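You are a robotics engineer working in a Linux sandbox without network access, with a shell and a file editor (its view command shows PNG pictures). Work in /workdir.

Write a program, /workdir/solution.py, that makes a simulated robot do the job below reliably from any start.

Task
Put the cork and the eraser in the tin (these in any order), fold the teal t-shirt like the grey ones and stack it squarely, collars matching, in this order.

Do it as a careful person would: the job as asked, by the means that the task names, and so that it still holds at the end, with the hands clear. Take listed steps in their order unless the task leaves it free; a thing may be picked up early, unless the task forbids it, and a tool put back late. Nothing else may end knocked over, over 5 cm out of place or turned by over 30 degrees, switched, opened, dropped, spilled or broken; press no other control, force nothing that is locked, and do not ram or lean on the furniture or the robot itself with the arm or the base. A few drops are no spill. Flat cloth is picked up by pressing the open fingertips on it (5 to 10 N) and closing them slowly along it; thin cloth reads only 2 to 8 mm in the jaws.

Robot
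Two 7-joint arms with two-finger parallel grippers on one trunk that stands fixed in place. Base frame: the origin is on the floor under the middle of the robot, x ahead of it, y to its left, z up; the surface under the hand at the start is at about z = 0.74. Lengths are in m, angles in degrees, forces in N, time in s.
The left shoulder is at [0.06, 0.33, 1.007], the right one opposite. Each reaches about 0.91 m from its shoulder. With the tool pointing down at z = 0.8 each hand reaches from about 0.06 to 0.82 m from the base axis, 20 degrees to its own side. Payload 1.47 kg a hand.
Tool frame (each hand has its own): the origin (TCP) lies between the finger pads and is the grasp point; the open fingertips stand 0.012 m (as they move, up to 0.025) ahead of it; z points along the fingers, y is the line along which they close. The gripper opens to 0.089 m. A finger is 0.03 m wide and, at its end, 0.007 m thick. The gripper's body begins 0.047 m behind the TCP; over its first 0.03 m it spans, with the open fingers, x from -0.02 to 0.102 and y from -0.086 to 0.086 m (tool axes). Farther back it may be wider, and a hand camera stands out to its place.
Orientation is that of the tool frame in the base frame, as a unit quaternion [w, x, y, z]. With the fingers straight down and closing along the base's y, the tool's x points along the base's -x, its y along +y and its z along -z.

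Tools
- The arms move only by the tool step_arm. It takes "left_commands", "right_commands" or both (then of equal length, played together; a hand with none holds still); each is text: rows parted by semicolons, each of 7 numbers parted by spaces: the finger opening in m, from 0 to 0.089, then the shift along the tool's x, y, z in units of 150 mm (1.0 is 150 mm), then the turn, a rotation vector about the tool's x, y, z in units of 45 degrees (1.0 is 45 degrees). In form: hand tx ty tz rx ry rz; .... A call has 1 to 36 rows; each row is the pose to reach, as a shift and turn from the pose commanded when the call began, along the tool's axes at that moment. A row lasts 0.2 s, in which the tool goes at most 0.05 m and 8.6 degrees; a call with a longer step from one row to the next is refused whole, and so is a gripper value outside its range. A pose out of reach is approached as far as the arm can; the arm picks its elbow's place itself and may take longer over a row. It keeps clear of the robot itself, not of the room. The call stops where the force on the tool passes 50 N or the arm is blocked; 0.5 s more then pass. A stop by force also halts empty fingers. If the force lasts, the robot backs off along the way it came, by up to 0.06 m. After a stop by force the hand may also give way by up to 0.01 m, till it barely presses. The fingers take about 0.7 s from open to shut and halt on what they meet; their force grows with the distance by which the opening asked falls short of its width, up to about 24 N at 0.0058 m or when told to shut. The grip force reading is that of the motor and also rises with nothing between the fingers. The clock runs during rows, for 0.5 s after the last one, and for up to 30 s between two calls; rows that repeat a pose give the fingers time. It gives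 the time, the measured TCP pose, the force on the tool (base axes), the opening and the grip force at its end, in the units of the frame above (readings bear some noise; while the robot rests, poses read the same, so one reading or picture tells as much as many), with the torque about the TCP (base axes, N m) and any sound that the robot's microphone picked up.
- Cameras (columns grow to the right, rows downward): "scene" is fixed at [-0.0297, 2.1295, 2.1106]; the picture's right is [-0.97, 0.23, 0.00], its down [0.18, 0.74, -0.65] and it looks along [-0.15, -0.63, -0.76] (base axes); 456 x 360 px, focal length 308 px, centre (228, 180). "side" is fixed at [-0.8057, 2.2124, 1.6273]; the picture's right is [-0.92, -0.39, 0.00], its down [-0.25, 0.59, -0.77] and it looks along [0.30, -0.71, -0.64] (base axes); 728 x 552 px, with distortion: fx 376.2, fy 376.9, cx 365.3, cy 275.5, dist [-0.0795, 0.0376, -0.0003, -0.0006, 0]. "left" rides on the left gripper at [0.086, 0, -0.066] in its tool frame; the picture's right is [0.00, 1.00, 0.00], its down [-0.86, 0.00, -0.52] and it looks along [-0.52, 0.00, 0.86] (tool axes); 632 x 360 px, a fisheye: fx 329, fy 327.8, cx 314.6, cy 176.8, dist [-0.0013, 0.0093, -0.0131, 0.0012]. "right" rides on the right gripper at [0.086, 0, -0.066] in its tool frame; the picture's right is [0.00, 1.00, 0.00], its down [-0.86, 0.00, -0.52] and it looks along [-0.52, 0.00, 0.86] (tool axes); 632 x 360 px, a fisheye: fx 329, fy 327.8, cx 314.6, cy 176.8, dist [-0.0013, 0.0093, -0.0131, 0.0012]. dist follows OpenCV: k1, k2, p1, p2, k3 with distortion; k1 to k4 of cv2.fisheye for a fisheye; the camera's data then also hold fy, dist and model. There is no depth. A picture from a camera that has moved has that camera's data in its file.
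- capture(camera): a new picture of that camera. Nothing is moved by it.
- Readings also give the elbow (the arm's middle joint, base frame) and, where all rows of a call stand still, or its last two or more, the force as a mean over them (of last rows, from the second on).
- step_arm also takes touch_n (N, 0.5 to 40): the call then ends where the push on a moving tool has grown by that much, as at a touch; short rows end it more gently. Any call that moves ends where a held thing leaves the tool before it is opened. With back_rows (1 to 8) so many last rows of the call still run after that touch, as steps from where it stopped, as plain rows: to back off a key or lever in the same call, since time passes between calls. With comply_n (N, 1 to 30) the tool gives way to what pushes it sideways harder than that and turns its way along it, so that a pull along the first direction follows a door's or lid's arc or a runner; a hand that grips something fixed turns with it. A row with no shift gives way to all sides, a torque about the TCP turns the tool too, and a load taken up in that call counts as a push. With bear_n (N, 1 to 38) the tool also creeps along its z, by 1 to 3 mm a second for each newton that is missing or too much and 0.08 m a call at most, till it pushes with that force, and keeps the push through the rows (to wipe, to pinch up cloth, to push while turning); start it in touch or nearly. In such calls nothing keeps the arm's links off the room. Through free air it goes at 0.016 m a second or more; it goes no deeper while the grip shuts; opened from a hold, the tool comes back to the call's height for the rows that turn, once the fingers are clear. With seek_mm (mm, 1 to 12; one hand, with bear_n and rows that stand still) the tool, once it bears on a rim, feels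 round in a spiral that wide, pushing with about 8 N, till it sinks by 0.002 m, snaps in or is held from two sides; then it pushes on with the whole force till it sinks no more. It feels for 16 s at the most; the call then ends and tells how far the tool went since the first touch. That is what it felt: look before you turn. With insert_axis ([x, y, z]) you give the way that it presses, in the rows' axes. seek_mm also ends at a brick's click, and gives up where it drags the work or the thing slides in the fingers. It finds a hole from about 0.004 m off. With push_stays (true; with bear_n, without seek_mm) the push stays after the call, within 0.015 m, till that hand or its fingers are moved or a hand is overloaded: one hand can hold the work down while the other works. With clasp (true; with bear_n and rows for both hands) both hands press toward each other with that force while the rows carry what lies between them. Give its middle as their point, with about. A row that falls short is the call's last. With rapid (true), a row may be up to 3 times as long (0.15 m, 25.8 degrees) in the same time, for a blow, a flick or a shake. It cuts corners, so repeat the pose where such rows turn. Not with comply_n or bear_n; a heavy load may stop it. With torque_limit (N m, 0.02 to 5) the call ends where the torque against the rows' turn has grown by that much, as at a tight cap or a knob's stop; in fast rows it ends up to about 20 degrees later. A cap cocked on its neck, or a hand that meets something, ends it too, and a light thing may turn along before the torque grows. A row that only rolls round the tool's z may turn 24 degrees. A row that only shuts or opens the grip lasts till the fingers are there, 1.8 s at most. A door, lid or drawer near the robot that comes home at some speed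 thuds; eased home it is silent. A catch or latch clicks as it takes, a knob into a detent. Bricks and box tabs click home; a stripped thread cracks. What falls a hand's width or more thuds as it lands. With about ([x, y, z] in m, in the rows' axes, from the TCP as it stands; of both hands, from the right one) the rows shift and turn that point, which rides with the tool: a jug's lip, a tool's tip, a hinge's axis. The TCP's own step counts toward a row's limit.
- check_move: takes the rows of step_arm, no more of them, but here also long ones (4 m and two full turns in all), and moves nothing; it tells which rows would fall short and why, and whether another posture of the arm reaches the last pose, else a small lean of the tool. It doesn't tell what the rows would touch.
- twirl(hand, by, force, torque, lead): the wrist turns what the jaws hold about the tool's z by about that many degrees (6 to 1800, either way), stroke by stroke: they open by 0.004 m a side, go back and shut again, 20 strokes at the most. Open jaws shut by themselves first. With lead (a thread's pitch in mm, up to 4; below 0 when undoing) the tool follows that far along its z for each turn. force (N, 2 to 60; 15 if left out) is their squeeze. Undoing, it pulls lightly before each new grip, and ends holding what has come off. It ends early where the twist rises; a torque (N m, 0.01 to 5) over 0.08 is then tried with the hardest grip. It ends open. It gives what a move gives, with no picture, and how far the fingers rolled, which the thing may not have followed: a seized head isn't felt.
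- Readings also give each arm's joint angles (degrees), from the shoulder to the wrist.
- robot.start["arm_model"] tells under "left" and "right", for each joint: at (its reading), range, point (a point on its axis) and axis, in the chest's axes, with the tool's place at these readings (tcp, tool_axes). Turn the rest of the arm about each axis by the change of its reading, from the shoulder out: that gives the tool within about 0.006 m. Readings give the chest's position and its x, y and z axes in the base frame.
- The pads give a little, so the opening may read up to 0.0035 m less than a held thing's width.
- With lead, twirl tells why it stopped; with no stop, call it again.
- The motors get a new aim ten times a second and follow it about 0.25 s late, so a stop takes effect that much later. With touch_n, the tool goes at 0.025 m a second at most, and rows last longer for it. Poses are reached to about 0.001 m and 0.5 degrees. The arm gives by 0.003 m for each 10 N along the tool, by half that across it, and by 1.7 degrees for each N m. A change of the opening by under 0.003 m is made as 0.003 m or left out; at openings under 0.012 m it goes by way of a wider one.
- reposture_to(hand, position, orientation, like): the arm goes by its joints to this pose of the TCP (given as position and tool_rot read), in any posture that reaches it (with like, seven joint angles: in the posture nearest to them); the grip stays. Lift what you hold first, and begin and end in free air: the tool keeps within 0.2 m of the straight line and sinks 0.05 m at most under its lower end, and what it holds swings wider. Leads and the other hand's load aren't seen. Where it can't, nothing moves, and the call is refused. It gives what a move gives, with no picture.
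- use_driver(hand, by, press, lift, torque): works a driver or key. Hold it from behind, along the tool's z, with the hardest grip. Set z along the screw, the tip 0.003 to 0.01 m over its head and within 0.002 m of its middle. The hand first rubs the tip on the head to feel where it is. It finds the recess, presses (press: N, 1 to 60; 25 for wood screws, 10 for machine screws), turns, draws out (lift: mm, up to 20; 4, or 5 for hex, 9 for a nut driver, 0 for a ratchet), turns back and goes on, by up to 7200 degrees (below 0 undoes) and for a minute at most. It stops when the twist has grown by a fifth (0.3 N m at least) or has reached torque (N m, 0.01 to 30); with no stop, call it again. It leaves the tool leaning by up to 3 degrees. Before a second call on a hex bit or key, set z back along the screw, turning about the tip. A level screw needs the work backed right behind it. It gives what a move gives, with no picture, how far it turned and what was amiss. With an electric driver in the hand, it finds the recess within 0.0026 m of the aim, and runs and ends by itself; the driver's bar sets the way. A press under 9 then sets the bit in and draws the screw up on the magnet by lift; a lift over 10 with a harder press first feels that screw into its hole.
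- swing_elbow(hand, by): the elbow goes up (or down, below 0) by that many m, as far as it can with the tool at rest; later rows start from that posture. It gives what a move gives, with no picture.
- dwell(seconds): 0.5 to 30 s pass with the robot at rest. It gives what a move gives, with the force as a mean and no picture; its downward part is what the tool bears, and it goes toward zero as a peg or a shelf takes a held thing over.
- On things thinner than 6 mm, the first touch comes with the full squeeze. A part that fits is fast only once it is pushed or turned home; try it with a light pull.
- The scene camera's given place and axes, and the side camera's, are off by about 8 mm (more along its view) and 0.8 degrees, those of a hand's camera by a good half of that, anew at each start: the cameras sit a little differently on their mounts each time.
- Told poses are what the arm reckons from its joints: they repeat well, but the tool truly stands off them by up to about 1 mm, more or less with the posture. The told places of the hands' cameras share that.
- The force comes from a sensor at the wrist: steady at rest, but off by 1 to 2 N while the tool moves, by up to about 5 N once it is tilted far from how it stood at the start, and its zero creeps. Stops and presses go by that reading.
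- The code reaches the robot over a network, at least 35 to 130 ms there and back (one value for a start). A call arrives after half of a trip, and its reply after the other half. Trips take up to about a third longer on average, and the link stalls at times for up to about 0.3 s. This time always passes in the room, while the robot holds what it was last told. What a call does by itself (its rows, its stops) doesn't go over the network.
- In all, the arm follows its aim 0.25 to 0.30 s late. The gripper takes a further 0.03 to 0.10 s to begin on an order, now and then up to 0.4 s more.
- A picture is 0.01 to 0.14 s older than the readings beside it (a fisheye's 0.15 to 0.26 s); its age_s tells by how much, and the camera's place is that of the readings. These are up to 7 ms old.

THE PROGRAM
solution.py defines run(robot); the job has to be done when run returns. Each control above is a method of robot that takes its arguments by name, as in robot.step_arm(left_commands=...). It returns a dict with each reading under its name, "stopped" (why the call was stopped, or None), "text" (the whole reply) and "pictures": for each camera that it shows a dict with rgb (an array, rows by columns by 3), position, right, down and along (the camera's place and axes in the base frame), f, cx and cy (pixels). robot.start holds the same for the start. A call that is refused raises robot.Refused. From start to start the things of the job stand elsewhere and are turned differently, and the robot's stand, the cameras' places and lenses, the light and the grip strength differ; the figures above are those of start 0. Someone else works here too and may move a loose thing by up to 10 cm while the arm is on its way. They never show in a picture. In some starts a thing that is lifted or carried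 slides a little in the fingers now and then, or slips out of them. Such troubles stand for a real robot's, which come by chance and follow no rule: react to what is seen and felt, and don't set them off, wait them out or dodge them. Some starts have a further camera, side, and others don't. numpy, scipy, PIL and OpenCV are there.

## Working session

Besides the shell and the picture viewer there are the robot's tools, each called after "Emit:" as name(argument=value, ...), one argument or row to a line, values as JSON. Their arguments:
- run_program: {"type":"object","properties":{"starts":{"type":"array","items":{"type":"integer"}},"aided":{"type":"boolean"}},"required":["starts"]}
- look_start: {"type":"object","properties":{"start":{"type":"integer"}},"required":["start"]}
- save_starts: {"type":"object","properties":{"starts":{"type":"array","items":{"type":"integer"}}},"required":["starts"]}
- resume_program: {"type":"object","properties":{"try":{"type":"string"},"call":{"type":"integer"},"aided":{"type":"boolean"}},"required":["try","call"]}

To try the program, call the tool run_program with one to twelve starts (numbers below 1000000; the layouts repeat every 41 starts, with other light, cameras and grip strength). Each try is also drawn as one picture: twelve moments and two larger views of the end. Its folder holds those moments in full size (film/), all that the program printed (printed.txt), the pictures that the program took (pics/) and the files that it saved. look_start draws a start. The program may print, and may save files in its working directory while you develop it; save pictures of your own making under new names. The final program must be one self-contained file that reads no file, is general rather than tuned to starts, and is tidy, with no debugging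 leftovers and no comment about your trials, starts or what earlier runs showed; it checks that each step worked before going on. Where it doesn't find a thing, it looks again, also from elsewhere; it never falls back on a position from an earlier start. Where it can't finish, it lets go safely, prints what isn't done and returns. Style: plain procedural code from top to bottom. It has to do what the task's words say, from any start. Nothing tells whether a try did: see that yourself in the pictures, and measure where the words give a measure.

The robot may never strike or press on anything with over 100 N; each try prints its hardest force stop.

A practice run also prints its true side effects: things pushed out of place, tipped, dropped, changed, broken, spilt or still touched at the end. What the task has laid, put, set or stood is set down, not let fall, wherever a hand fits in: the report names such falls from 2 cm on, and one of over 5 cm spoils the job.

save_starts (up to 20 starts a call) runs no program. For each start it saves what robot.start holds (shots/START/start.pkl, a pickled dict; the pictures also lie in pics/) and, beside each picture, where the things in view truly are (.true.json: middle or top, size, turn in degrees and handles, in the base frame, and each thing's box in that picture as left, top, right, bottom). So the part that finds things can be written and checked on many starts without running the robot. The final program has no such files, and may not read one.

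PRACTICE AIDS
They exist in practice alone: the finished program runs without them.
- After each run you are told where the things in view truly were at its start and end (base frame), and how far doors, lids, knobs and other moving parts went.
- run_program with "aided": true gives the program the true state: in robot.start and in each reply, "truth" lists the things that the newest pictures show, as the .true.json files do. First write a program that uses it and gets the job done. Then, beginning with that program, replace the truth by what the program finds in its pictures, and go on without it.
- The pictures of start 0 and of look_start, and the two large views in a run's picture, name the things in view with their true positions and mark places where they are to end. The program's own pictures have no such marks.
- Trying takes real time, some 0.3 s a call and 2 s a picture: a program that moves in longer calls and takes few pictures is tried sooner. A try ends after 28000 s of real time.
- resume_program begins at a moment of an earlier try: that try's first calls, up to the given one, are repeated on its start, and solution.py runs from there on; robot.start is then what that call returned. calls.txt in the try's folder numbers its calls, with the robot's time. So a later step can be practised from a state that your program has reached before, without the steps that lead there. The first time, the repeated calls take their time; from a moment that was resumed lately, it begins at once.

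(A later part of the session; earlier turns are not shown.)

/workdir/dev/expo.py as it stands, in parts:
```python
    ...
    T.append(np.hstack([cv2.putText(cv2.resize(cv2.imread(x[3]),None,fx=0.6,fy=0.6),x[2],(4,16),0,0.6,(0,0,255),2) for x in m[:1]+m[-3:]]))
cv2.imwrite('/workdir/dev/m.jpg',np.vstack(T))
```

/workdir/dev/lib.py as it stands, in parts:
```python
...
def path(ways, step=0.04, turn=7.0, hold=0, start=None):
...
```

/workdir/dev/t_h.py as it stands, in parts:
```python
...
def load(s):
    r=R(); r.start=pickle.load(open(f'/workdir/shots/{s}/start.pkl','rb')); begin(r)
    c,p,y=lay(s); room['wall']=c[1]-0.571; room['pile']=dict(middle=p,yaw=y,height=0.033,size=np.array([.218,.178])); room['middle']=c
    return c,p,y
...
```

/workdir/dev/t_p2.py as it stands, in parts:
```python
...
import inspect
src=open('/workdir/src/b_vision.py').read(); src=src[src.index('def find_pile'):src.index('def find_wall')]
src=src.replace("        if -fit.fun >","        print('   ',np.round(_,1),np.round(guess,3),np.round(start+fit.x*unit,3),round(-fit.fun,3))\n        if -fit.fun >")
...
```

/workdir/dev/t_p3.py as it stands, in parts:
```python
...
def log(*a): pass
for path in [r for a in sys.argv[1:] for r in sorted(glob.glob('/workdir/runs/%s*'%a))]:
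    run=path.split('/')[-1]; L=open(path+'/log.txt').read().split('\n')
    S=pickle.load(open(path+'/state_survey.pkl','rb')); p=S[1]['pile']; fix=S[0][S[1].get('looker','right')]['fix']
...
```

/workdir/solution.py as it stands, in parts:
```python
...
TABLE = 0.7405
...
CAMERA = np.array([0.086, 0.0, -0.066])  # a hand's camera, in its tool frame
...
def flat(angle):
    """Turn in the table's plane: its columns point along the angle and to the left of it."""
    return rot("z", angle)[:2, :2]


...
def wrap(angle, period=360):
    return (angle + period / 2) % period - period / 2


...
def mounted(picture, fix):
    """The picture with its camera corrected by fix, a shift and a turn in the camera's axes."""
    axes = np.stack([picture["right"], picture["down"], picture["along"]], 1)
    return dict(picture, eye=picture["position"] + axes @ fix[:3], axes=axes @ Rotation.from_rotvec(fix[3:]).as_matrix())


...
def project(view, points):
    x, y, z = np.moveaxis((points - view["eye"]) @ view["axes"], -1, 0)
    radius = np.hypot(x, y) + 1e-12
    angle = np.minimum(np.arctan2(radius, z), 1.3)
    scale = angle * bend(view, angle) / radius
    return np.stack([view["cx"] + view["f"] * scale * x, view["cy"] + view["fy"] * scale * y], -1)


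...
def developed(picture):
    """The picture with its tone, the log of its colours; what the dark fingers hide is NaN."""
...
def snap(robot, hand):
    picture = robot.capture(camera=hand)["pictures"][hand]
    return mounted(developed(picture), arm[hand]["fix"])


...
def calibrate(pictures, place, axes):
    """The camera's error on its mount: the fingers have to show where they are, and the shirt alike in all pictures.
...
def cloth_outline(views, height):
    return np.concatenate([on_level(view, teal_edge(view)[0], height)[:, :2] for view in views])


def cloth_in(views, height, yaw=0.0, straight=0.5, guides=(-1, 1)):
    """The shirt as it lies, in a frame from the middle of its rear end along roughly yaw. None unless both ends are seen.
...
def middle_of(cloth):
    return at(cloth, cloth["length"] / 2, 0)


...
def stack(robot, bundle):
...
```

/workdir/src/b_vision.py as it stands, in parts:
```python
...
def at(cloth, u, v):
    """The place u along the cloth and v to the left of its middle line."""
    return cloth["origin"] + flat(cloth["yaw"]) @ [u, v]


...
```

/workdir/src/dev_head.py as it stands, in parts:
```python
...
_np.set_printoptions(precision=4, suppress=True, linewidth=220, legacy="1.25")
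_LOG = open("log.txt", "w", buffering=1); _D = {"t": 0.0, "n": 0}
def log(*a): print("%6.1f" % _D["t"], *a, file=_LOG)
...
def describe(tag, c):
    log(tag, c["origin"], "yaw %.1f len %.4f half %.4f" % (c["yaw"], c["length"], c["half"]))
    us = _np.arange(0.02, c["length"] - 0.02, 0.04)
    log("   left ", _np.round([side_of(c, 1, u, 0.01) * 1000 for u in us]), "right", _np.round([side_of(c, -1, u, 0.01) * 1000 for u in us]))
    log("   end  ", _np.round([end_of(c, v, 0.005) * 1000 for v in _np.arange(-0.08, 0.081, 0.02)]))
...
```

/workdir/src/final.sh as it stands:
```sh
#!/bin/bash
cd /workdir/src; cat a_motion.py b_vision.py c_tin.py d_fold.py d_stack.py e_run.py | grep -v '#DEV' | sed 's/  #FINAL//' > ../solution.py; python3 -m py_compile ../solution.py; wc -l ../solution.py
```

Emit:
run_program(
  starts=[761068,204296,398091,232338,581643,371940,687713,525294,272043,118580,174940,138428],
)

```text
start 761068: the program ran to its end; ended at 283 s after 155 calls; force stops 0; side effects: none; picture: runs/072_start761068/film.png
truly, at the start (base frame, m): cork middle [0.447, -0.167, 0.757], turned -66.0 degrees; tin top [0.679, -0.35, 0.744], turned -60.0 degrees; eraser middle [0.379, 0.31, 0.748], turned 3.0 degrees; teal t-shirt middle [0.471, 0.07, 0.742], its own corners (two of the hem, then the upper outer ends) [[0.24, -0.096, 0.742], [0.239, 0.237, 0.742], [0.586, 0.323, 0.743], [0.586, -0.182, 0.743]], the middle of its top edge [0.674, 0.07, 0.742], 100% lying open; folded grey t-shirt middle [0.344, -0.376, 0.771], turned -90.0 degrees; folded grey t-shirt middle [0.354, -0.373, 0.75], turned -93.0 degrees; palette middle [0.343, 0.433, 0.749], turned -90.0 degrees; tin middle [0.679, -0.35, 0.75], turned -60.0 degrees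; model cradle middle [0.436, 0.46, 0.747], turned -90.0 degrees; thimble cup middle [0.27, 0.431, 0.753], turned -90.0 degrees; coal store middle [0.532, 0.49, 0.774], turned -90.0 degrees
truly, at the end (base frame, m): cork middle [0.701, -0.376, 0.761], turned -92.0 degrees; tin top [0.679, -0.349, 0.744], turned -60.0 degrees; eraser middle [0.662, -0.315, 0.752], turned 1.0 degrees; teal t-shirt middle [0.339, -0.374, 0.794], its own corners (two of the hem, then the upper outer ends) [[0.442, -0.34, 0.792], [0.422, -0.418, 0.788], [0.377, -0.332, 0.802], [0.357, -0.309, 0.804]], the middle of its top edge [0.444, -0.376, 0.79], 28% lying open; purple brush middle [0.324, 0.616, 0.756], turned 1.0 degrees; drip tray middle [0.265, 0.629, 0.746], turned -90.0 degrees; wooden painting handle middle [0.348, 0.503, 0.768], turned -90.0 degrees; thimble cup middle [0.27, 0.493, 0.753], turned -90.0 degrees; thimble cup middle [0.27, 0.431, 0.753], turned -90.0 degrees; red round brush middle [0.282, 0.822, 0.756], turned 1.0 degrees; palette middle [0.343, 0.433, 0.749], turned -90.0 degrees; red round brush middle [0.324, 0.822, 0.756], turned 1.0 degrees; model cradle middle [0.436, 0.46, 0.747], turned -90.0 degrees; coal store middle [0.532, 0.49, 0.774], turned -90.0 degrees

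start 204296: the program ran to its end; ended at 291 s after 155 calls; force stops 0; side effects: none; picture: runs/072_start204296/film.png
truly, at the start (base frame, m): cork middle [0.297, -0.217, 0.757], turned -174.0 degrees; tin top [0.642, -0.346, 0.744], turned -113.0 degrees; eraser middle [0.35, 0.347, 0.748], turned 146.0 degrees; teal t-shirt middle [0.471, 0.07, 0.742], its own corners (two of the hem, then the upper outer ends) [[0.24, -0.096, 0.742], [0.239, 0.237, 0.742], [0.586, 0.323, 0.743], [0.586, -0.182, 0.743]], the middle of its top edge [0.674, 0.07, 0.742], 100% lying open; folded grey t-shirt middle [0.4, -0.368, 0.771], turned -89.0 degrees; folded grey t-shirt middle [0.41, -0.363, 0.75], turned -91.0 degrees; palette middle [0.343, 0.433, 0.749], turned -90.0 degrees; model cradle middle [0.436, 0.46, 0.747], turned -90.0 degrees; thimble cup middle [0.27, 0.431, 0.753], turned -90.0 degrees; tin middle [0.642, -0.346, 0.75], turned -113.0 degrees; coal store middle [0.532, 0.49, 0.774], turned -90.0 degrees; wooden painting handle middle [0.348, 0.503, 0.768], turned -90.0 degrees
truly, at the end (base frame, m): cork middle [0.63, -0.374, 0.761], turned 156.0 degrees; tin top [0.642, -0.346, 0.744], turned -113.0 degrees; eraser middle [0.652, -0.309, 0.752], turned 93.0 degrees; teal t-shirt middle [0.393, -0.368, 0.794], its own corners (two of the hem, then the upper outer ends) [[0.489, -0.345, 0.795], [0.488, -0.398, 0.789], [0.426, -0.321, 0.804], [0.407, -0.312, 0.802]], the middle of its top edge [0.501, -0.362, 0.791], 26% lying open; purple brush middle [0.324, 0.616, 0.756], turned 1.0 degrees; drip tray middle [0.265, 0.629, 0.746], turned -90.0 degrees; wooden painting handle middle [0.348, 0.503, 0.768], turned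 -90.0 degrees; thimble cup middle [0.27, 0.493, 0.753], turned -90.0 degrees; thimble cup middle [0.27, 0.431, 0.753], turned -90.0 degrees; red round brush middle [0.282, 0.822, 0.756], turned 1.0 degrees; palette middle [0.343, 0.433, 0.749], turned -90.0 degrees; red round brush middle [0.324, 0.822, 0.756], turned 1.0 degrees; model cradle middle [0.436, 0.46, 0.747], turned -90.0 degrees; coal store middle [0.532, 0.49, 0.774], turned -90.0 degrees

start 398091: the program ran to its end; ended at 311 s after 164 calls; force stops 0; side effects: none; picture: runs/072_start398091/film.png
truly, at the start (base frame, m): cork middle [0.383, -0.211, 0.757], turned -99.0 degrees; tin top [0.696, -0.364, 0.744], turned -111.0 degrees; eraser middle [0.532, 0.272, 0.748], turned -77.0 degrees; teal t-shirt middle [0.521, 0.02, 0.742], its own corners (two of the hem, then the upper outer ends) [[0.29, -0.147, 0.742], [0.29, 0.186, 0.742], [0.636, 0.272, 0.743], [0.636, -0.232, 0.743]], the middle of its top edge [0.724, 0.02, 0.742], 100% lying open; folded grey t-shirt middle [0.404, -0.409, 0.771], turned -83.0 degrees; palette middle [0.393, 0.383, 0.749], turned -90.0 degrees; folded grey t-shirt middle [0.416, -0.4, 0.75], turned -86.0 degrees; thimble cup middle [0.32, 0.381, 0.753], turned -90.0 degrees; model cradle middle [0.486, 0.41, 0.747], turned -90.0 degrees; wooden painting handle middle [0.398, 0.453, 0.768], turned -90.0 degrees; coal store middle [0.582, 0.44, 0.774], turned -90.0 degrees; thimble cup middle [0.32, 0.443, 0.753], turned -90.0 degrees; tin middle [0.696, -0.364, 0.75], turned -111.0 degrees
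truly, at the end (base frame, m): cork middle [0.684, -0.393, 0.761], turned -125.0 degrees; tin top [0.696, -0.364, 0.744], turned -111.0 degrees; eraser middle [0.708, -0.329, 0.752], turned 180.0 degrees; teal t-shirt middle [0.396, -0.409, 0.794], its own corners (two of the hem, then the upper outer ends) [[0.483, -0.365, 0.792], [0.487, -0.427, 0.791], [0.415, -0.346, 0.8], [0.414, -0.351, 0.799]], the middle of its top edge [0.504, -0.394, 0.784], 27% lying open; drip tray middle [0.315, 0.579, 0.746], turned -90.0 degrees; purple brush middle [0.374, 0.566, 0.756], turned 1.0 degrees; red round brush middle [0.332, 0.772, 0.756], turned 1.0 degrees; thimble cup middle [0.32, 0.443, 0.753], turned -90.0 degrees; red round brush middle [0.374, 0.772, 0.756], turned 1.0 degrees; wooden painting handle middle [0.398, 0.453, 0.768], turned -90.0 degrees; thimble cup middle [0.32, 0.381, 0.753], turned -90.0 degrees; palette middle [0.393, 0.383, 0.749], turned -90.0 degrees; stubby brown paint pot middle [0.435, 0.877, 0.775], turned -90.0 degrees

start 232338: the program ran to its end; ended at 312 s after 164 calls; force stops 0; side effects: none; picture: runs/072_start232338/film.png
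truly, at the start (base frame, m): cork middle [0.345, -0.155, 0.757], turned 8.0 degrees; tin top [0.743, -0.331, 0.744], turned -113.0 degrees; eraser middle [0.369, 0.288, 0.748], turned -103.0 degrees; teal t-shirt middle [0.521, 0.07, 0.742], its own corners (two of the hem, then the upper outer ends) [[0.29, -0.096, 0.742], [0.289, 0.237, 0.742], [0.636, 0.323, 0.743], [0.636, -0.182, 0.743]], the middle of its top edge [0.724, 0.07, 0.742], 100% lying open; folded grey t-shirt middle [0.48, -0.334, 0.771], turned -94.0 degrees; folded grey t-shirt middle [0.49, -0.334, 0.75], turned -96.0 degrees; tin middle [0.743, -0.331, 0.75], turned -113.0 degrees; thimble cup middle [0.32, 0.431, 0.753], turned -90.0 degrees; palette middle [0.393, 0.433, 0.749], turned -90.0 degrees
truly, at the end (base frame, m): cork middle [0.732, -0.361, 0.761], turned -27.0 degrees; tin top [0.743, -0.331, 0.744], turned -113.0 degrees; eraser middle [0.755, -0.297, 0.752], turned -177.0 degrees; teal t-shirt middle [0.472, -0.332, 0.794], its own corners (two of the hem, then the upper outer ends) [[0.574, -0.302, 0.789], [0.56, -0.364, 0.792], [0.506, -0.295, 0.8], [0.495, -0.28, 0.806]], the middle of its top edge [0.577, -0.342, 0.785], 28% lying open; drip tray middle [0.315, 0.629, 0.746], turned -90.0 degrees; purple brush middle [0.374, 0.616, 0.756], turned 1.0 degrees; thimble cup middle [0.32, 0.493, 0.753], turned -90.0 degrees; wooden painting handle middle [0.398, 0.503, 0.768], turned -90.0 degrees; thimble cup middle [0.32, 0.431, 0.753], turned -90.0 degrees; red round brush middle [0.332, 0.822, 0.756], turned 1.0 degrees; red round brush middle [0.374, 0.822, 0.756], turned 1.0 degrees; palette middle [0.393, 0.433, 0.749], turned -90.0 degrees; model cradle middle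 [0.486, 0.46, 0.747], turned -90.0 degrees

start 581643: the program ran to its end; ended at 320 s after 166 calls; force stops 0; side effects: none; picture: runs/072_start581643/film.png
truly, at the start (base frame, m): cork middle [0.369, -0.204, 0.757], turned 112.0 degrees; tin top [0.724, -0.339, 0.744], turned -77.0 degrees; eraser middle [0.496, 0.338, 0.748], turned 33.0 degrees; teal t-shirt middle [0.571, 0.07, 0.742], its own corners (two of the hem, then the upper outer ends) [[0.34, -0.096, 0.742], [0.339, 0.237, 0.742], [0.686, 0.323, 0.743], [0.686, -0.182, 0.743]], the middle of its top edge [0.774, 0.07, 0.742], 100% lying open; folded grey t-shirt middle [0.5, -0.367, 0.771], turned -89.0 degrees; folded grey t-shirt middle [0.51, -0.363, 0.75], turned -91.0 degrees; palette middle [0.443, 0.433, 0.749], turned -90.0 degrees; thimble cup middle [0.37, 0.431, 0.753], turned -90.0 degrees; model cradle middle [0.536, 0.46, 0.747], turned -90.0 degrees; wooden painting handle middle [0.448, 0.503, 0.768], turned -90.0 degrees; thimble cup middle [0.37, 0.493, 0.753], turned -90.0 degrees
truly, at the end (base frame, m): cork middle [0.738, -0.365, 0.761], turned 88.0 degrees; tin top [0.724, -0.339, 0.744], turned -77.0 degrees; eraser middle [0.718, -0.301, 0.752], turned 2.0 degrees; teal t-shirt middle [0.498, -0.365, 0.794], its own corners (two of the hem, then the upper outer ends) [[0.6, -0.33, 0.791], [0.581, -0.394, 0.79], [0.54, -0.322, 0.805], [0.526, -0.309, 0.803]], the middle of its top edge [0.606, -0.368, 0.786], 27% lying open; drip tray middle [0.365, 0.629, 0.746], turned -90.0 degrees; purple brush middle [0.424, 0.616, 0.756], turned 1.0 degrees; thimble cup middle [0.37, 0.493, 0.753], turned -90.0 degrees; wooden painting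 handle middle [0.448, 0.503, 0.768], turned -90.0 degrees; thimble cup middle [0.37, 0.431, 0.753], turned -90.0 degrees; red round brush middle [0.382, 0.822, 0.756], turned 1.0 degrees; red round brush middle [0.424, 0.822, 0.756], turned 1.0 degrees; palette middle [0.443, 0.433, 0.749], turned -90.0 degrees

start 371940: the program ran to its end; ended at 307 s after 163 calls; force stops 0; side effects: none; picture: runs/072_start371940/film.png
truly, at the start (base frame, m): cork middle [0.381, -0.227, 0.757], turned 117.0 degrees; tin top [0.697, -0.389, 0.744], turned -73.0 degrees; eraser middle [0.511, 0.335, 0.748], turned 121.0 degrees; teal t-shirt middle [0.521, 0.02, 0.742], its own corners (two of the hem, then the upper outer ends) [[0.29, -0.146, 0.742], [0.289, 0.187, 0.742], [0.636, 0.273, 0.743], [0.636, -0.232, 0.743]], the middle of its top edge [0.724, 0.02, 0.742], 100% lying open; folded grey t-shirt middle [0.444, -0.425, 0.771], turned -87.0 degrees; folded grey t-shirt middle [0.455, -0.419, 0.75], turned -90.0 degrees; tin middle [0.697, -0.389, 0.75], turned -73.0 degrees; palette middle [0.393, 0.383, 0.749], turned -90.0 degrees; thimble cup middle [0.32, 0.381, 0.753], turned -90.0 degrees; model cradle middle [0.486, 0.41, 0.747], turned -90.0 degrees; wooden painting handle middle [0.398, 0.453, 0.768], turned -90.0 degrees; coal store middle [0.582, 0.44, 0.774], turned -90.0 degrees; thimble cup middle [0.32, 0.443, 0.753], turned -90.0 degrees
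truly, at the end (base frame, m): cork middle [0.712, -0.417, 0.761], turned 92.0 degrees; tin top [0.697, -0.389, 0.744], turned -73.0 degrees; eraser middle [0.688, -0.352, 0.752], turned 89.0 degrees; teal t-shirt middle [0.437, -0.421, 0.794], its own corners (two of the hem, then the upper outer ends) [[0.523, -0.381, 0.795], [0.516, -0.456, 0.788], [0.473, -0.371, 0.803], [0.437, -0.356, 0.806]], the middle of its top edge [0.547, -0.41, 0.783], 28% lying open; drip tray middle [0.315, 0.579, 0.746], turned -90.0 degrees; purple brush middle [0.374, 0.566, 0.756], turned 1.0 degrees; red round brush middle [0.332, 0.772, 0.756], turned 1.0 degrees; thimble cup middle [0.32, 0.443, 0.753], turned -90.0 degrees; red round brush middle [0.374, 0.772, 0.756], turned 1.0 degrees; wooden painting handle middle [0.398, 0.453, 0.768], turned -90.0 degrees; thimble cup middle [0.32, 0.381, 0.753], turned -90.0 degrees; palette middle [0.393, 0.383, 0.749], turned -90.0 degrees; stubby brown paint pot middle [0.435, 0.877, 0.775], turned -90.0 degrees

start 687713: the program ran to its end; ended at 298 s after 154 calls; force stops 0; side effects: none; picture: runs/072_start687713/film.png
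truly, at the start (base frame, m): cork middle [0.42, -0.122, 0.757], turned -55.0 degrees; tin top [0.697, -0.285, 0.744], turned -91.0 degrees; eraser middle [0.256, 0.272, 0.748], turned -64.0 degrees; teal t-shirt middle [0.471, 0.07, 0.742], its own corners (two of the hem, then the upper outer ends) [[0.24, -0.096, 0.742], [0.239, 0.237, 0.742], [0.586, 0.323, 0.743], [0.586, -0.182, 0.743]], the middle of its top edge [0.674, 0.07, 0.742], 100% lying open; coal store middle [0.532, 0.49, 0.774], turned -90.0 degrees; folded grey t-shirt middle [0.375, -0.336, 0.771], turned -78.0 degrees; folded grey t-shirt middle [0.385, -0.324, 0.75], turned -81.0 degrees; model cradle middle [0.436, 0.46, 0.747], turned -90.0 degrees; palette middle [0.343, 0.433, 0.749], turned -90.0 degrees; wooden painting handle middle [0.348, 0.503, 0.768], turned -90.0 degrees; tin middle [0.697, -0.285, 0.75], turned -91.0 degrees; thimble cup middle [0.27, 0.431, 0.753], turned -90.0 degrees; thimble cup middle [0.27, 0.493, 0.753], turned -90.0 degrees
truly, at the end (base frame, m): cork middle [0.701, -0.314, 0.761], turned -83.0 degrees; tin top [0.697, -0.285, 0.744], turned -91.0 degrees; eraser middle [0.701, -0.245, 0.752], turned -173.0 degrees; teal t-shirt middle [0.369, -0.346, 0.793], its own corners (two of the hem, then the upper outer ends) [[0.456, -0.294, 0.792], [0.465, -0.371, 0.79], [0.389, -0.293, 0.798], [0.382, -0.304, 0.8]], the middle of its top edge [0.478, -0.329, 0.784], 29% lying open; purple brush middle [0.324, 0.616, 0.756], turned 1.0 degrees; drip tray middle [0.265, 0.629, 0.746], turned -90.0 degrees; wooden painting handle middle [0.348, 0.503, 0.768], turned -90.0 degrees; thimble cup middle [0.27, 0.493, 0.753], turned -90.0 degrees; thimble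 cup middle [0.27, 0.431, 0.753], turned -90.0 degrees; red round brush middle [0.282, 0.822, 0.756], turned 1.0 degrees; palette middle [0.343, 0.433, 0.749], turned -90.0 degrees; red round brush middle [0.324, 0.822, 0.756], turned 1.0 degrees; model cradle middle [0.436, 0.46, 0.747], turned -90.0 degrees; coal store middle [0.532, 0.49, 0.774], turned -90.0 degrees

start 525294: the program ran to its end; ended at 321 s after 164 calls; force stops 0; side effects: none; picture: runs/072_start525294/film.png
truly, at the start (base frame, m): cork middle [0.505, -0.217, 0.757], turned -6.0 degrees; tin top [0.695, -0.352, 0.744], turned -79.0 degrees; eraser middle [0.407, 0.319, 0.748], turned 170.0 degrees; teal t-shirt middle [0.521, 0.02, 0.742], its own corners (two of the hem, then the upper outer ends) [[0.29, -0.146, 0.742], [0.289, 0.187, 0.742], [0.636, 0.273, 0.743], [0.636, -0.232, 0.743]], the middle of its top edge [0.724, 0.02, 0.742], 100% lying open; folded grey t-shirt middle [0.438, -0.415, 0.771], turned -95.0 degrees; folded grey t-shirt middle [0.448, -0.417, 0.75], turned -98.0 degrees; tin middle [0.695, -0.352, 0.75], turned -79.0 degrees; palette middle [0.393, 0.383, 0.749], turned -90.0 degrees; thimble cup middle [0.32, 0.381, 0.753], turned -90.0 degrees; model cradle middle [0.486, 0.41, 0.747], turned -90.0 degrees; wooden painting handle middle [0.398, 0.453, 0.768], turned -90.0 degrees; coal store middle [0.582, 0.44, 0.774], turned -90.0 degrees; thimble cup middle [0.32, 0.443, 0.753], turned -90.0 degrees
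truly, at the end (base frame, m): cork middle [0.705, -0.383, 0.761], turned -24.0 degrees; tin top [0.695, -0.352, 0.744], turned -79.0 degrees; eraser middle [0.686, -0.315, 0.752], turned 91.0 degrees; teal t-shirt middle [0.43, -0.414, 0.795], its own corners (two of the hem, then the upper outer ends) [[0.53, -0.388, 0.795], [0.506, -0.461, 0.79], [0.473, -0.371, 0.806], [0.452, -0.384, 0.808]], the middle of its top edge [0.54, -0.432, 0.788], 27% lying open; drip tray middle [0.315, 0.579, 0.746], turned -90.0 degrees; purple brush middle [0.374, 0.566, 0.756], turned 1.0 degrees; red round brush middle [0.332, 0.772, 0.756], turned 1.0 degrees; thimble cup middle [0.32, 0.443, 0.753], turned -90.0 degrees; red round brush middle [0.374, 0.772, 0.756], turned 1.0 degrees; wooden painting handle middle [0.398, 0.453, 0.768], turned -90.0 degrees; thimble cup middle [0.32, 0.381, 0.753], turned -90.0 degrees; palette middle [0.393, 0.383, 0.749], turned -90.0 degrees; stubby brown paint pot middle [0.435, 0.877, 0.775], turned -90.0 degrees

start 272043: the program ran to its end; ended at 317 s after 166 calls; force stops 0; side effects: none; picture: runs/072_start272043/film.png
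truly, at the start (base frame, m): cork middle [0.326, -0.187, 0.757], turned -97.0 degrees; tin top [0.681, -0.417, 0.744], turned -80.0 degrees; eraser middle [0.426, 0.25, 0.748], turned 134.0 degrees; teal t-shirt middle [0.521, 0.02, 0.742], its own corners (two of the hem, then the upper outer ends) [[0.29, -0.146, 0.742], [0.289, 0.187, 0.742], [0.636, 0.273, 0.743], [0.636, -0.232, 0.743]], the middle of its top edge [0.724, 0.02, 0.742], 100% lying open; folded grey t-shirt middle [0.441, -0.372, 0.771], turned -90.0 degrees; folded grey t-shirt middle [0.451, -0.369, 0.75], turned -93.0 degrees; model cradle middle [0.486, 0.41, 0.747], turned -90.0 degrees; coal store middle [0.582, 0.44, 0.774], turned -90.0 degrees; palette middle [0.393, 0.383, 0.749], turned -90.0 degrees; wooden painting handle middle [0.398, 0.453, 0.768], turned -90.0 degrees; thimble cup middle [0.32, 0.381, 0.753], turned -90.0 degrees; thimble cup middle [0.32, 0.443, 0.753], turned -90.0 degrees; tin middle [0.681, -0.417, 0.75], turned -80.0 degrees
truly, at the end (base frame, m): cork middle [0.691, -0.445, 0.761], turned -135.0 degrees; tin top [0.681, -0.417, 0.744], turned -80.0 degrees; eraser middle [0.678, -0.378, 0.752], turned -4.0 degrees; teal t-shirt middle [0.438, -0.37, 0.793], its own corners (two of the hem, then the upper outer ends) [[0.537, -0.34, 0.792], [0.519, -0.411, 0.788], [0.463, -0.315, 0.802], [0.466, -0.324, 0.8]], the middle of its top edge [0.546, -0.374, 0.786], 28% lying open; drip tray middle [0.315, 0.579, 0.746], turned -90.0 degrees; purple brush middle [0.374, 0.566, 0.756], turned 1.0 degrees; red round brush middle [0.332, 0.772, 0.756], turned 1.0 degrees; thimble cup middle [0.32, 0.443, 0.753], turned -90.0 degrees; red round brush middle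 [0.374, 0.772, 0.756], turned 1.0 degrees; wooden painting handle middle [0.398, 0.453, 0.768], turned -90.0 degrees; thimble cup middle [0.32, 0.381, 0.753], turned -90.0 degrees; palette middle [0.393, 0.383, 0.749], turned -90.0 degrees; stubby brown paint pot middle [0.435, 0.877, 0.775], turned -90.0 degrees

start 118580: the program ran to its end; ended at 318 s after 164 calls; force stops 0; side effects: none; picture: runs/072_start118580/film.png
truly, at the start (base frame, m): cork middle [0.326, -0.187, 0.757], turned -97.0 degrees; tin top [0.681, -0.417, 0.744], turned -80.0 degrees; eraser middle [0.426, 0.25, 0.748], turned 134.0 degrees; teal t-shirt middle [0.521, 0.02, 0.742], its own corners (two of the hem, then the upper outer ends) [[0.29, -0.146, 0.742], [0.289, 0.187, 0.742], [0.636, 0.273, 0.743], [0.636, -0.232, 0.743]], the middle of its top edge [0.724, 0.02, 0.742], 100% lying open; folded grey t-shirt middle [0.441, -0.372, 0.771], turned -90.0 degrees; folded grey t-shirt middle [0.451, -0.369, 0.75], turned -93.0 degrees; tin middle [0.681, -0.417, 0.75], turned -80.0 degrees; palette middle [0.393, 0.383, 0.749], turned -90.0 degrees; thimble cup middle [0.32, 0.381, 0.753], turned -90.0 degrees
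truly, at the end (base frame, m): cork middle [0.692, -0.445, 0.761], turned -135.0 degrees; tin top [0.681, -0.417, 0.744], turned -80.0 degrees; eraser middle [0.675, -0.376, 0.752], turned -4.0 degrees; teal t-shirt middle [0.435, -0.366, 0.794], its own corners (two of the hem, then the upper outer ends) [[0.532, -0.33, 0.791], [0.526, -0.396, 0.789], [0.459, -0.309, 0.805], [0.453, -0.32, 0.802]], the middle of its top edge [0.539, -0.356, 0.786], 27% lying open; drip tray middle [0.315, 0.579, 0.746], turned -90.0 degrees; purple brush middle [0.374, 0.566, 0.756], turned 1.0 degrees; red round brush middle [0.332, 0.772, 0.756], turned 1.0 degrees; thimble cup middle [0.32, 0.443, 0.753], turned -90.0 degrees; red round brush middle [0.374, 0.772, 0.756], turned 1.0 degrees; wooden painting handle middle [0.398, 0.453, 0.768], turned -90.0 degrees; thimble cup middle [0.32, 0.381, 0.753], turned -90.0 degrees; palette middle [0.393, 0.383, 0.749], turned -90.0 degrees; stubby brown paint pot middle [0.435, 0.877, 0.775], turned -90.0 degrees

start 174940: the program ran to its end; ended at 290 s after 155 calls; force stops 0; side effects: none; picture: runs/072_start174940/film.png
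truly, at the start (base frame, m): cork middle [0.297, -0.217, 0.757], turned -174.0 degrees; tin top [0.642, -0.347, 0.744], turned -113.0 degrees; eraser middle [0.35, 0.347, 0.748], turned 146.0 degrees; teal t-shirt middle [0.471, 0.07, 0.742], its own corners (two of the hem, then the upper outer ends) [[0.24, -0.097, 0.742], [0.24, 0.236, 0.742], [0.586, 0.322, 0.743], [0.586, -0.182, 0.743]], the middle of its top edge [0.674, 0.07, 0.742], 100% lying open; folded grey t-shirt middle [0.4, -0.368, 0.771], turned -89.0 degrees; folded grey t-shirt middle [0.41, -0.364, 0.75], turned -91.0 degrees; tin middle [0.642, -0.347, 0.75], turned -113.0 degrees; palette middle [0.343, 0.433, 0.749], turned -90.0 degrees; model cradle middle [0.436, 0.46, 0.747], turned -90.0 degrees
truly, at the end (base frame, m): cork middle [0.634, -0.376, 0.761], turned 156.0 degrees; tin top [0.642, -0.347, 0.744], turned -113.0 degrees; eraser middle [0.658, -0.311, 0.752], turned 92.0 degrees; teal t-shirt middle [0.397, -0.367, 0.795], its own corners (two of the hem, then the upper outer ends) [[0.498, -0.334, 0.796], [0.478, -0.402, 0.788], [0.429, -0.317, 0.797], [0.417, -0.366, 0.807]], the middle of its top edge [0.504, -0.358, 0.787], 26% lying open; purple brush middle [0.324, 0.616, 0.756], turned 1.0 degrees; drip tray middle [0.265, 0.629, 0.746], turned -90.0 degrees; wooden painting handle middle [0.348, 0.503, 0.768], turned -90.0 degrees; thimble cup middle [0.27, 0.493, 0.753], turned -90.0 degrees; thimble cup middle [0.27, 0.431, 0.753], turned -90.0 degrees; red round brush middle [0.282, 0.822, 0.756], turned 1.0 degrees; palette middle [0.343, 0.433, 0.749], turned -90.0 degrees; red round brush middle [0.324, 0.822, 0.756], turned 1.0 degrees; model cradle middle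 [0.436, 0.46, 0.747], turned -90.0 degrees; coal store middle [0.532, 0.49, 0.774], turned -90.0 degrees

start 138428: the program ran to its end; ended at 288 s after 152 calls; force stops 0; side effects: none; picture: runs/072_start138428/film.png
truly, at the start (base frame, m): cork middle [0.386, -0.178, 0.757], turned -106.0 degrees; tin top [0.746, -0.298, 0.744], turned -94.0 degrees; eraser middle [0.333, 0.295, 0.748], turned 4.0 degrees; teal t-shirt middle [0.471, 0.07, 0.742], its own corners (two of the hem, then the upper outer ends) [[0.24, -0.097, 0.742], [0.24, 0.236, 0.742], [0.586, 0.322, 0.743], [0.586, -0.182, 0.743]], the middle of its top edge [0.674, 0.07, 0.742], 100% lying open; folded grey t-shirt middle [0.467, -0.327, 0.771], turned -96.0 degrees; folded grey t-shirt middle [0.477, -0.33, 0.75], turned -98.0 degrees; palette middle [0.343, 0.433, 0.749], turned -90.0 degrees; model cradle middle [0.436, 0.46, 0.747], turned -90.0 degrees; tin middle [0.746, -0.298, 0.75], turned -94.0 degrees; thimble cup middle [0.27, 0.431, 0.753], turned -90.0 degrees; coal store middle [0.532, 0.49, 0.774], turned -90.0 degrees; wooden painting handle middle [0.348, 0.503, 0.768], turned -90.0 degrees
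truly, at the end (base frame, m): cork middle [0.747, -0.328, 0.761], turned -129.0 degrees; tin top [0.746, -0.298, 0.744], turned -94.0 degrees; eraser middle [0.748, -0.259, 0.752], turned 6.0 degrees; teal t-shirt middle [0.461, -0.325, 0.793], its own corners (two of the hem, then the upper outer ends) [[0.567, -0.296, 0.792], [0.549, -0.372, 0.791], [0.497, -0.287, 0.803], [0.482, -0.27, 0.8]], the middle of its top edge [0.566, -0.341, 0.79], 28% lying open; purple brush middle [0.324, 0.616, 0.756], turned 1.0 degrees; drip tray middle [0.265, 0.629, 0.746], turned -90.0 degrees; wooden painting handle middle [0.348, 0.503, 0.768], turned -90.0 degrees; thimble cup middle [0.27, 0.493, 0.753], turned -90.0 degrees; thimble cup middle [0.27, 0.431, 0.753], turned -90.0 degrees; red round brush middle [0.282, 0.822, 0.756], turned 1.0 degrees; palette middle [0.343, 0.433, 0.749], turned -90.0 degrees; red round brush middle [0.324, 0.822, 0.756], turned 1.0 degrees; model cradle middle [0.436, 0.46, 0.747], turned -90.0 degrees; coal store middle [0.532, 0.49, 0.774], turned -90.0 degrees
```

```bash
cd /workdir; cat runs/072_start761068/pics/000_right.json; ls runs/072_start761068 runs/072_start761068/pics | head -70 | tr '\n' ' '; cat runs/072_*/printed.txt; head -5 runs/072_start761068/calls.txt
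```

```text
{"position": [0.3328, -0.197, 1.1114], "right": [-0.0021, 1.0, 0.0002], "down": [0.8552, 0.0017, 0.5183], "along": [0.5183, 0.0012, -0.8552], "f": 329.0, "cx": 314.6, "cy": 176.8, "fy": 327.8, "dist": [-0.0013, 0.0093, -0.0131, 0.0012], "model": "fisheye", "age_s": 0.24}runs/072_start761068: calls.txt film film.png pics printed.txt solution.py  runs/072_start761068/pics: 000_left.json 000_left.png 000_right.json 000_right.png 000_scene.json 000_scene.png 000_side.json 000_side.png 004_right.json 004_right.png 006_right.json 006_right.png 009_right.json 009_right.png 012_right.json 012_right.png 014_right.json 014_right.png 017_right.json 017_right.png 020_right.json 020_right.png 022_right.json 022_right.png 036_right.json 036_right.png 040_right.json 040_right.png 042_right.json 042_right.png 057_right.json 057_right.png 059_right.json 059_right.png 063_right.json 063_right.png 080_right.json 080_right.png 082_right.json 082_right.png 084_right.json 084_right.png 098_right.json 098_right.png 103_right.json 103_right.png 119_right.json 119_right.png 122_right.json 122_right.png 139_right.json 139_right.png 141_right.json 141_right.png 143_right.json 143_right.png 158_right.json 158_right.png 163_right.json 163_right.png 185_right.json 1 3.6 s reposture_to
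2 6.2 s reposture_to
3 6.2 s capture
4 9.5 s reposture_to
5 9.6 s capture
```

```bash
cd /workdir/dev; cat > fin.py <<'E'
# judge final-build runs from their saved pictures: python3 fin.py RUN "start:x,y,yaw ..."
import sys,glob,json,cv2,numpy as np
exec(open('/workdir/solution.py').read())
def pic(f):
    p={k:np.array(v) if isinstance(v,list) else v for k,v in json.load(open(f[:-4]+'.json')).items()}; p['rgb']=cv2.imread(f)[...,::-1].copy(); return developed(p)
tiles=[]
for item in sys.argv[2].split():
    s,t=item.split(':'); x,y,yaw=map(float,t.split(',')); yaw+=90; mid=np.array([x,y])
    d='/workdir/runs/%s_start%s/pics/'%(sys.argv[1],s); fs=sorted(glob.glob(d+'*_right.png')+glob.glob(d+'*_left.png')); cam=fs[-1].split('_')[-1]; fs=[f for f in fs if f.endswith(cam)]
    P=[pic(f) for f in fs[:4]]; p=P[0]
    ax=np.stack([p['right'],p['down'],p['along']],1)@np.linalg.inv(np.array([[0,1,0],[-0.857,0,-0.515],[-0.515,0,0.857]]).T)
    fix=calibrate(P,p['position']-ax@CAMERA,ax); v=mounted(pic(fs[-1]),fix)
    c=cloth_in([v],0.057,yaw,0.8); rim=(cloth_outline([v],0.057)-mid)@flat(yaw)
    e=1000*np.array([rim[:,0].max()-0.1145,-rim[:,0].min()-0.1145,rim[:,1].max()-0.0945,-rim[:,1].min()-0.0945])
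    print(s,'size %.0f x %.0f'%(1000*c['length'],2000*c['half']),'box %.0f x %.0f'%tuple(1000*np.ptp(rim,axis=0)),'off',np.round(1000*(middle_of(c)-mid)@flat(yaw)),'yaw %.1f'%wrap(c['yaw']-yaw),'beyond the pile (collar, fold, left, right)',np.round(e),len(fs),'pictures')
    st=np.arange(-140,140)*0.001; xy=mid+np.stack(np.meshgrid(-st,-st[15:-15],indexing='ij'),-1)@flat(yaw).T
    px=project(v,np.dstack([xy,np.full(xy.shape[:2],TABLE+0.057)])).astype(np.float32)
    im=np.ascontiguousarray(cv2.remap(v['rgb'],px[...,0],px[...,1],cv2.INTER_CUBIC)); im=cv2.convertScaleAbs(im,alpha=1.3)
    cv2.rectangle(im,(125-94,140-114),(125+94,140+114),(255,0,0),1); cv2.putText(im,s,(2,12),0,0.45,(255,255,0),1); tiles.append(im)
while len(tiles)%6: tiles.append(tiles[0]*0)
cv2.imwrite('/workdir/dev/m.jpg',np.vstack([np.hstack(tiles[i:i+6]) for i in range(0,len(tiles),6)])[...,::-1])
E
python3 fin.py 072 "761068:0.344,-0.376,-90 204296:0.4,-0.368,-89 398091:0.404,-0.409,-83 232338:0.48,-0.334,-94 581643:0.5,-0.367,-89 371940:0.444,-0.425,-87 687713:0.375,-0.336,-78 525294:0.438,-0.415,-95 272043:0.441,-0.372,-90 118580:0.441,-0.372,-90 174940:0.4,-0.368,-89 138428:0.467,-0.327,-96"
```

```text
761068 size 220 x 193 box 222 x 199 off [5. 1.] yaw 1.0 beyond the pile (collar, fold, left, right) [ 1. -8.  7.  3.] 28 pictures
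204296 size 223 x 181 box 226 x 189 off [ 3. -2.] yaw -0.1 beyond the pile (collar, fold, left, right) [ 0. -3. -3.  3.] 28 pictures
398091 size 222 x 185 box 224 x 192 off [ 0. -2.] yaw 0.4 beyond the pile (collar, fold, left, right) [-2. -2.  2.  1.] 29 pictures
232338 size 220 x 187 box 223 x 194 off [-1.  1.] yaw -0.2 beyond the pile (collar, fold, left, right) [-4. -2.  1.  4.] 29 pictures
581643 size 226 x 182 box 233 x 192 off [7. 1.] yaw -1.5 beyond the pile (collar, fold, left, right) [ 8. -4. -1.  4.] 29 pictures
371940 size 221 x 186 box 225 x 200 off [1. 1.] yaw 2.7 beyond the pile (collar, fold, left, right) [-1. -3. 11.  1.] 29 pictures
687713 size 225 x 190 box 228 x 192 off [ 3. -9.] yaw -0.7 beyond the pile (collar, fold, left, right) [ 2. -4. -8. 11.] 28 pictures
525294 size 227 x 181 box 230 x 186 off [3. 1.] yaw -0.7 beyond the pile (collar, fold, left, right) [ 4. -2. -3. -1.] 29 pictures
272043 size 222 x 185 box 227 x 191 off [6. 1.] yaw -2.1 beyond the pile (collar, fold, left, right) [ 5. -7.  0.  1.] 29 pictures
118580 size 217 x 185 box 223 x 203 off [4. 3.] yaw 3.8 beyond the pile (collar, fold, left, right) [ 1. -7. 15. -1.] 29 pictures
174940 size 225 x 178 box 228 x 182 off [5. 0.] yaw -0.5 beyond the pile (collar, fold, left, right) [ 5. -6. -5. -2.] 28 pictures
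138428 size 219 x 189 box 223 x 199 off [3. 1.] yaw 0.9 beyond the pile (collar, fold, left, right) [-1. -5.  4.  6.] 28 pictures
```

View /workdir/dev/m.jpg

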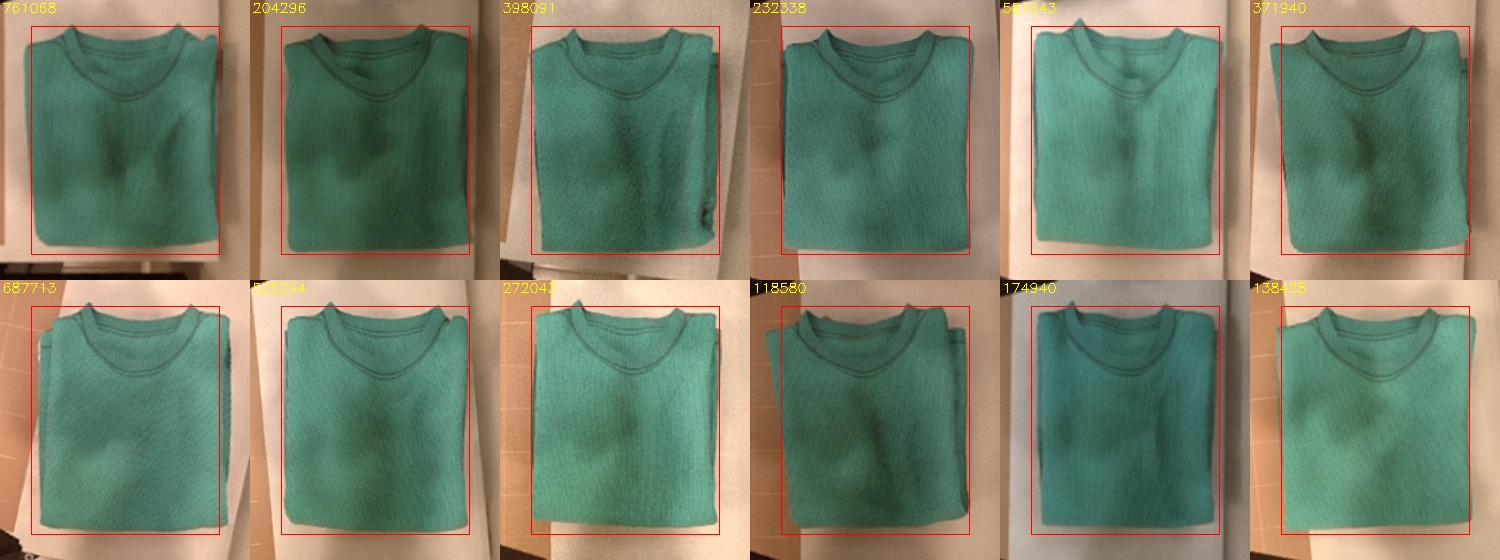

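```bash
cd /workdir/dev; cat > seq.py <<'E'
# rectified: after the collar fold, staged, final for final-build runs
import sys,glob,json,cv2,numpy as np
exec(open('/workdir/solution.py').read())
def pic(f):
    p={k:np.array(v) if isinstance(v,list) else v for k,v in json.load(open(f[:-4]+'.json')).items()}; p['rgb']=cv2.imread(f)[...,::-1].copy(); return developed(p)
cols=[]
for s in sys.argv[2:]:
    d='/workdir/runs/%s_start%s/pics/'%(sys.argv[1],s); fs=sorted(glob.glob(d+'*_right.png'))
    P=[pic(f) for f in fs[:4]]; p=P[0]
    ax=np.stack([p['right'],p['down'],p['along']],1)@np.linalg.inv(np.array([[0,1,0],[-0.857,0,-0.515],[-0.515,0,0.857]]).T)
    fix=calibrate(P,p['position']-ax@CAMERA,ax); col=[]
    for k,h,yaw in ((-6,0.015,180),(-3,0.015,-25),(-1,0.057,0)):
        v=mounted(pic(fs[k]),fix); c=cloth_in([v],h,yaw,0.8)
        st=np.arange(-260,260)*0.0005; xy=middle_of(c)+np.stack(np.meshgrid(-st,-st[30:-30],indexing='ij'),-1)@flat(c['yaw']).T
        px=project(v,np.dstack([xy,np.full(xy.shape[:2],TABLE+h)])).astype(np.float32)
        im=cv2.convertScaleAbs(cv2.remap(v['rgb'],px[...,0],px[...,1],cv2.INTER_CUBIC),alpha=1.5)
        for x in range(0,460,20): cv2.line(im,(x,0),(x,8),(255,255,0),1)
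        cv2.putText(im,s,(2,24),0,0.5,(255,255,0),1); col.append(im)
    cols.append(np.hstack(col))
cv2.imwrite('/workdir/dev/m.jpg',np.vstack(cols)[...,::-1])
E
python3 seq.py 072 118580 371940
```

```text
(no output)
```

View /workdir/dev/m.jpg

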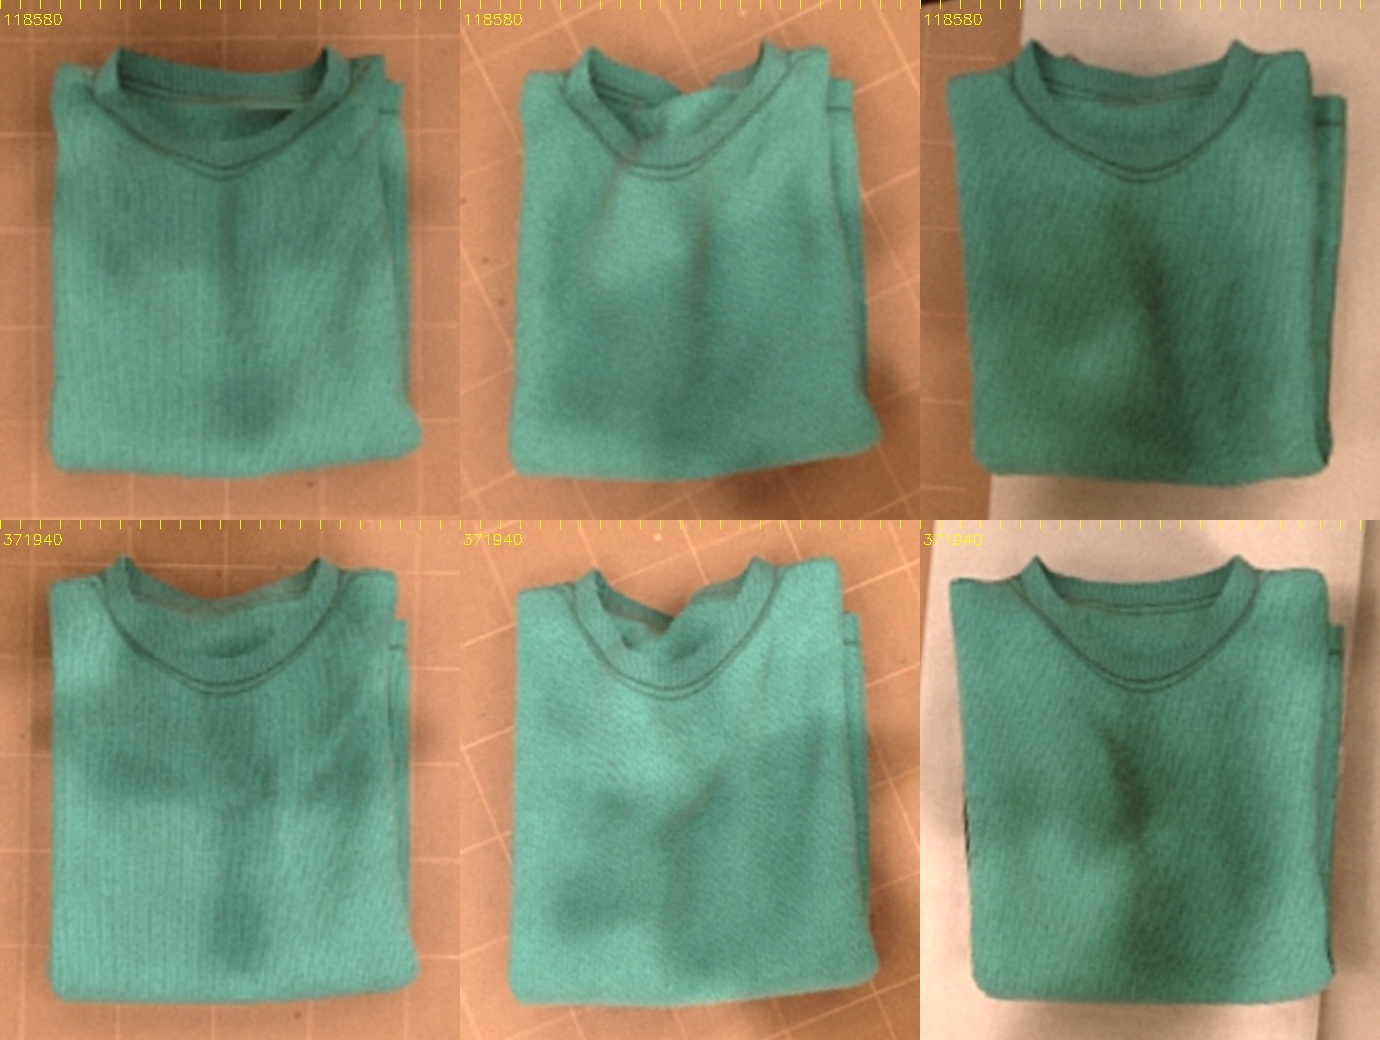

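```bash
cd /workdir/dev; cat > seq2.py <<'E'
# collar ends: after the collar fold, staged, final
import sys,glob,json,cv2,os,numpy as np
exec(open('/workdir/src/dev_head.py').read().replace('open("log.txt"','open("/dev/null"'))
exec(''.join(open('/workdir/src/'+f).read() for f in ('a_motion.py','b_vision.py')))
def pic(f):
    p={k:np.array(v) if isinstance(v,list) else v for k,v in json.load(open(f[:-4]+'.json')).items()}; p['rgb']=cv2.imread(f)[...,::-1].copy(); return developed(p)
cols=[]
for d in [r for a in sys.argv[1:] for r in sorted(glob.glob('/workdir/runs/%s*'%a))]:
    fs=sorted(glob.glob(d+'/pics/*_right.png')); dev=os.path.exists(d+'/log.txt')
    if len(fs)<20: continue
    fix=calibrate([pic(fs[0])],np.zeros(3),np.eye(3))*0; col=[]
    for k,h,yaw in ((-6,0.015,180),(-3,0.015,-25),(-1,0.057,0)):
        v=mounted(pic(fs[k-dev]),fix); c=cloth_in([v],h,yaw,0.8)
        if c is None: col.append(np.zeros((125,440,3),np.uint8)); continue
        xy=at(c,c['length']+0.002,0)+np.stack(np.meshgrid(-np.arange(125)*0.0005,-np.arange(-220,220)*0.0005,indexing='ij'),-1)@flat(c['yaw']).T
        px=project(v,np.dstack([xy,np.full(xy.shape[:2],TABLE+h)])).astype(np.float32)
        im=cv2.remap(v['rgb'],px[...,0],px[...,1],cv2.INTER_CUBIC); im=cv2.convertScaleAbs(im,alpha=150/np.median(im[...,1]))
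        for x in range(0,440,20): cv2.line(im,(x,118),(x,125),(255,255,0),1)
        cv2.putText(im,d.split('start')[1],(180,110),0,0.5,(255,255,0),1); col.append(im)
    cols.append(np.hstack(col))
cv2.imwrite('/workdir/dev/m.jpg',np.vstack(cols)[...,::-1])
E
python3 seq2.py 072
```

```text
(no output)
```

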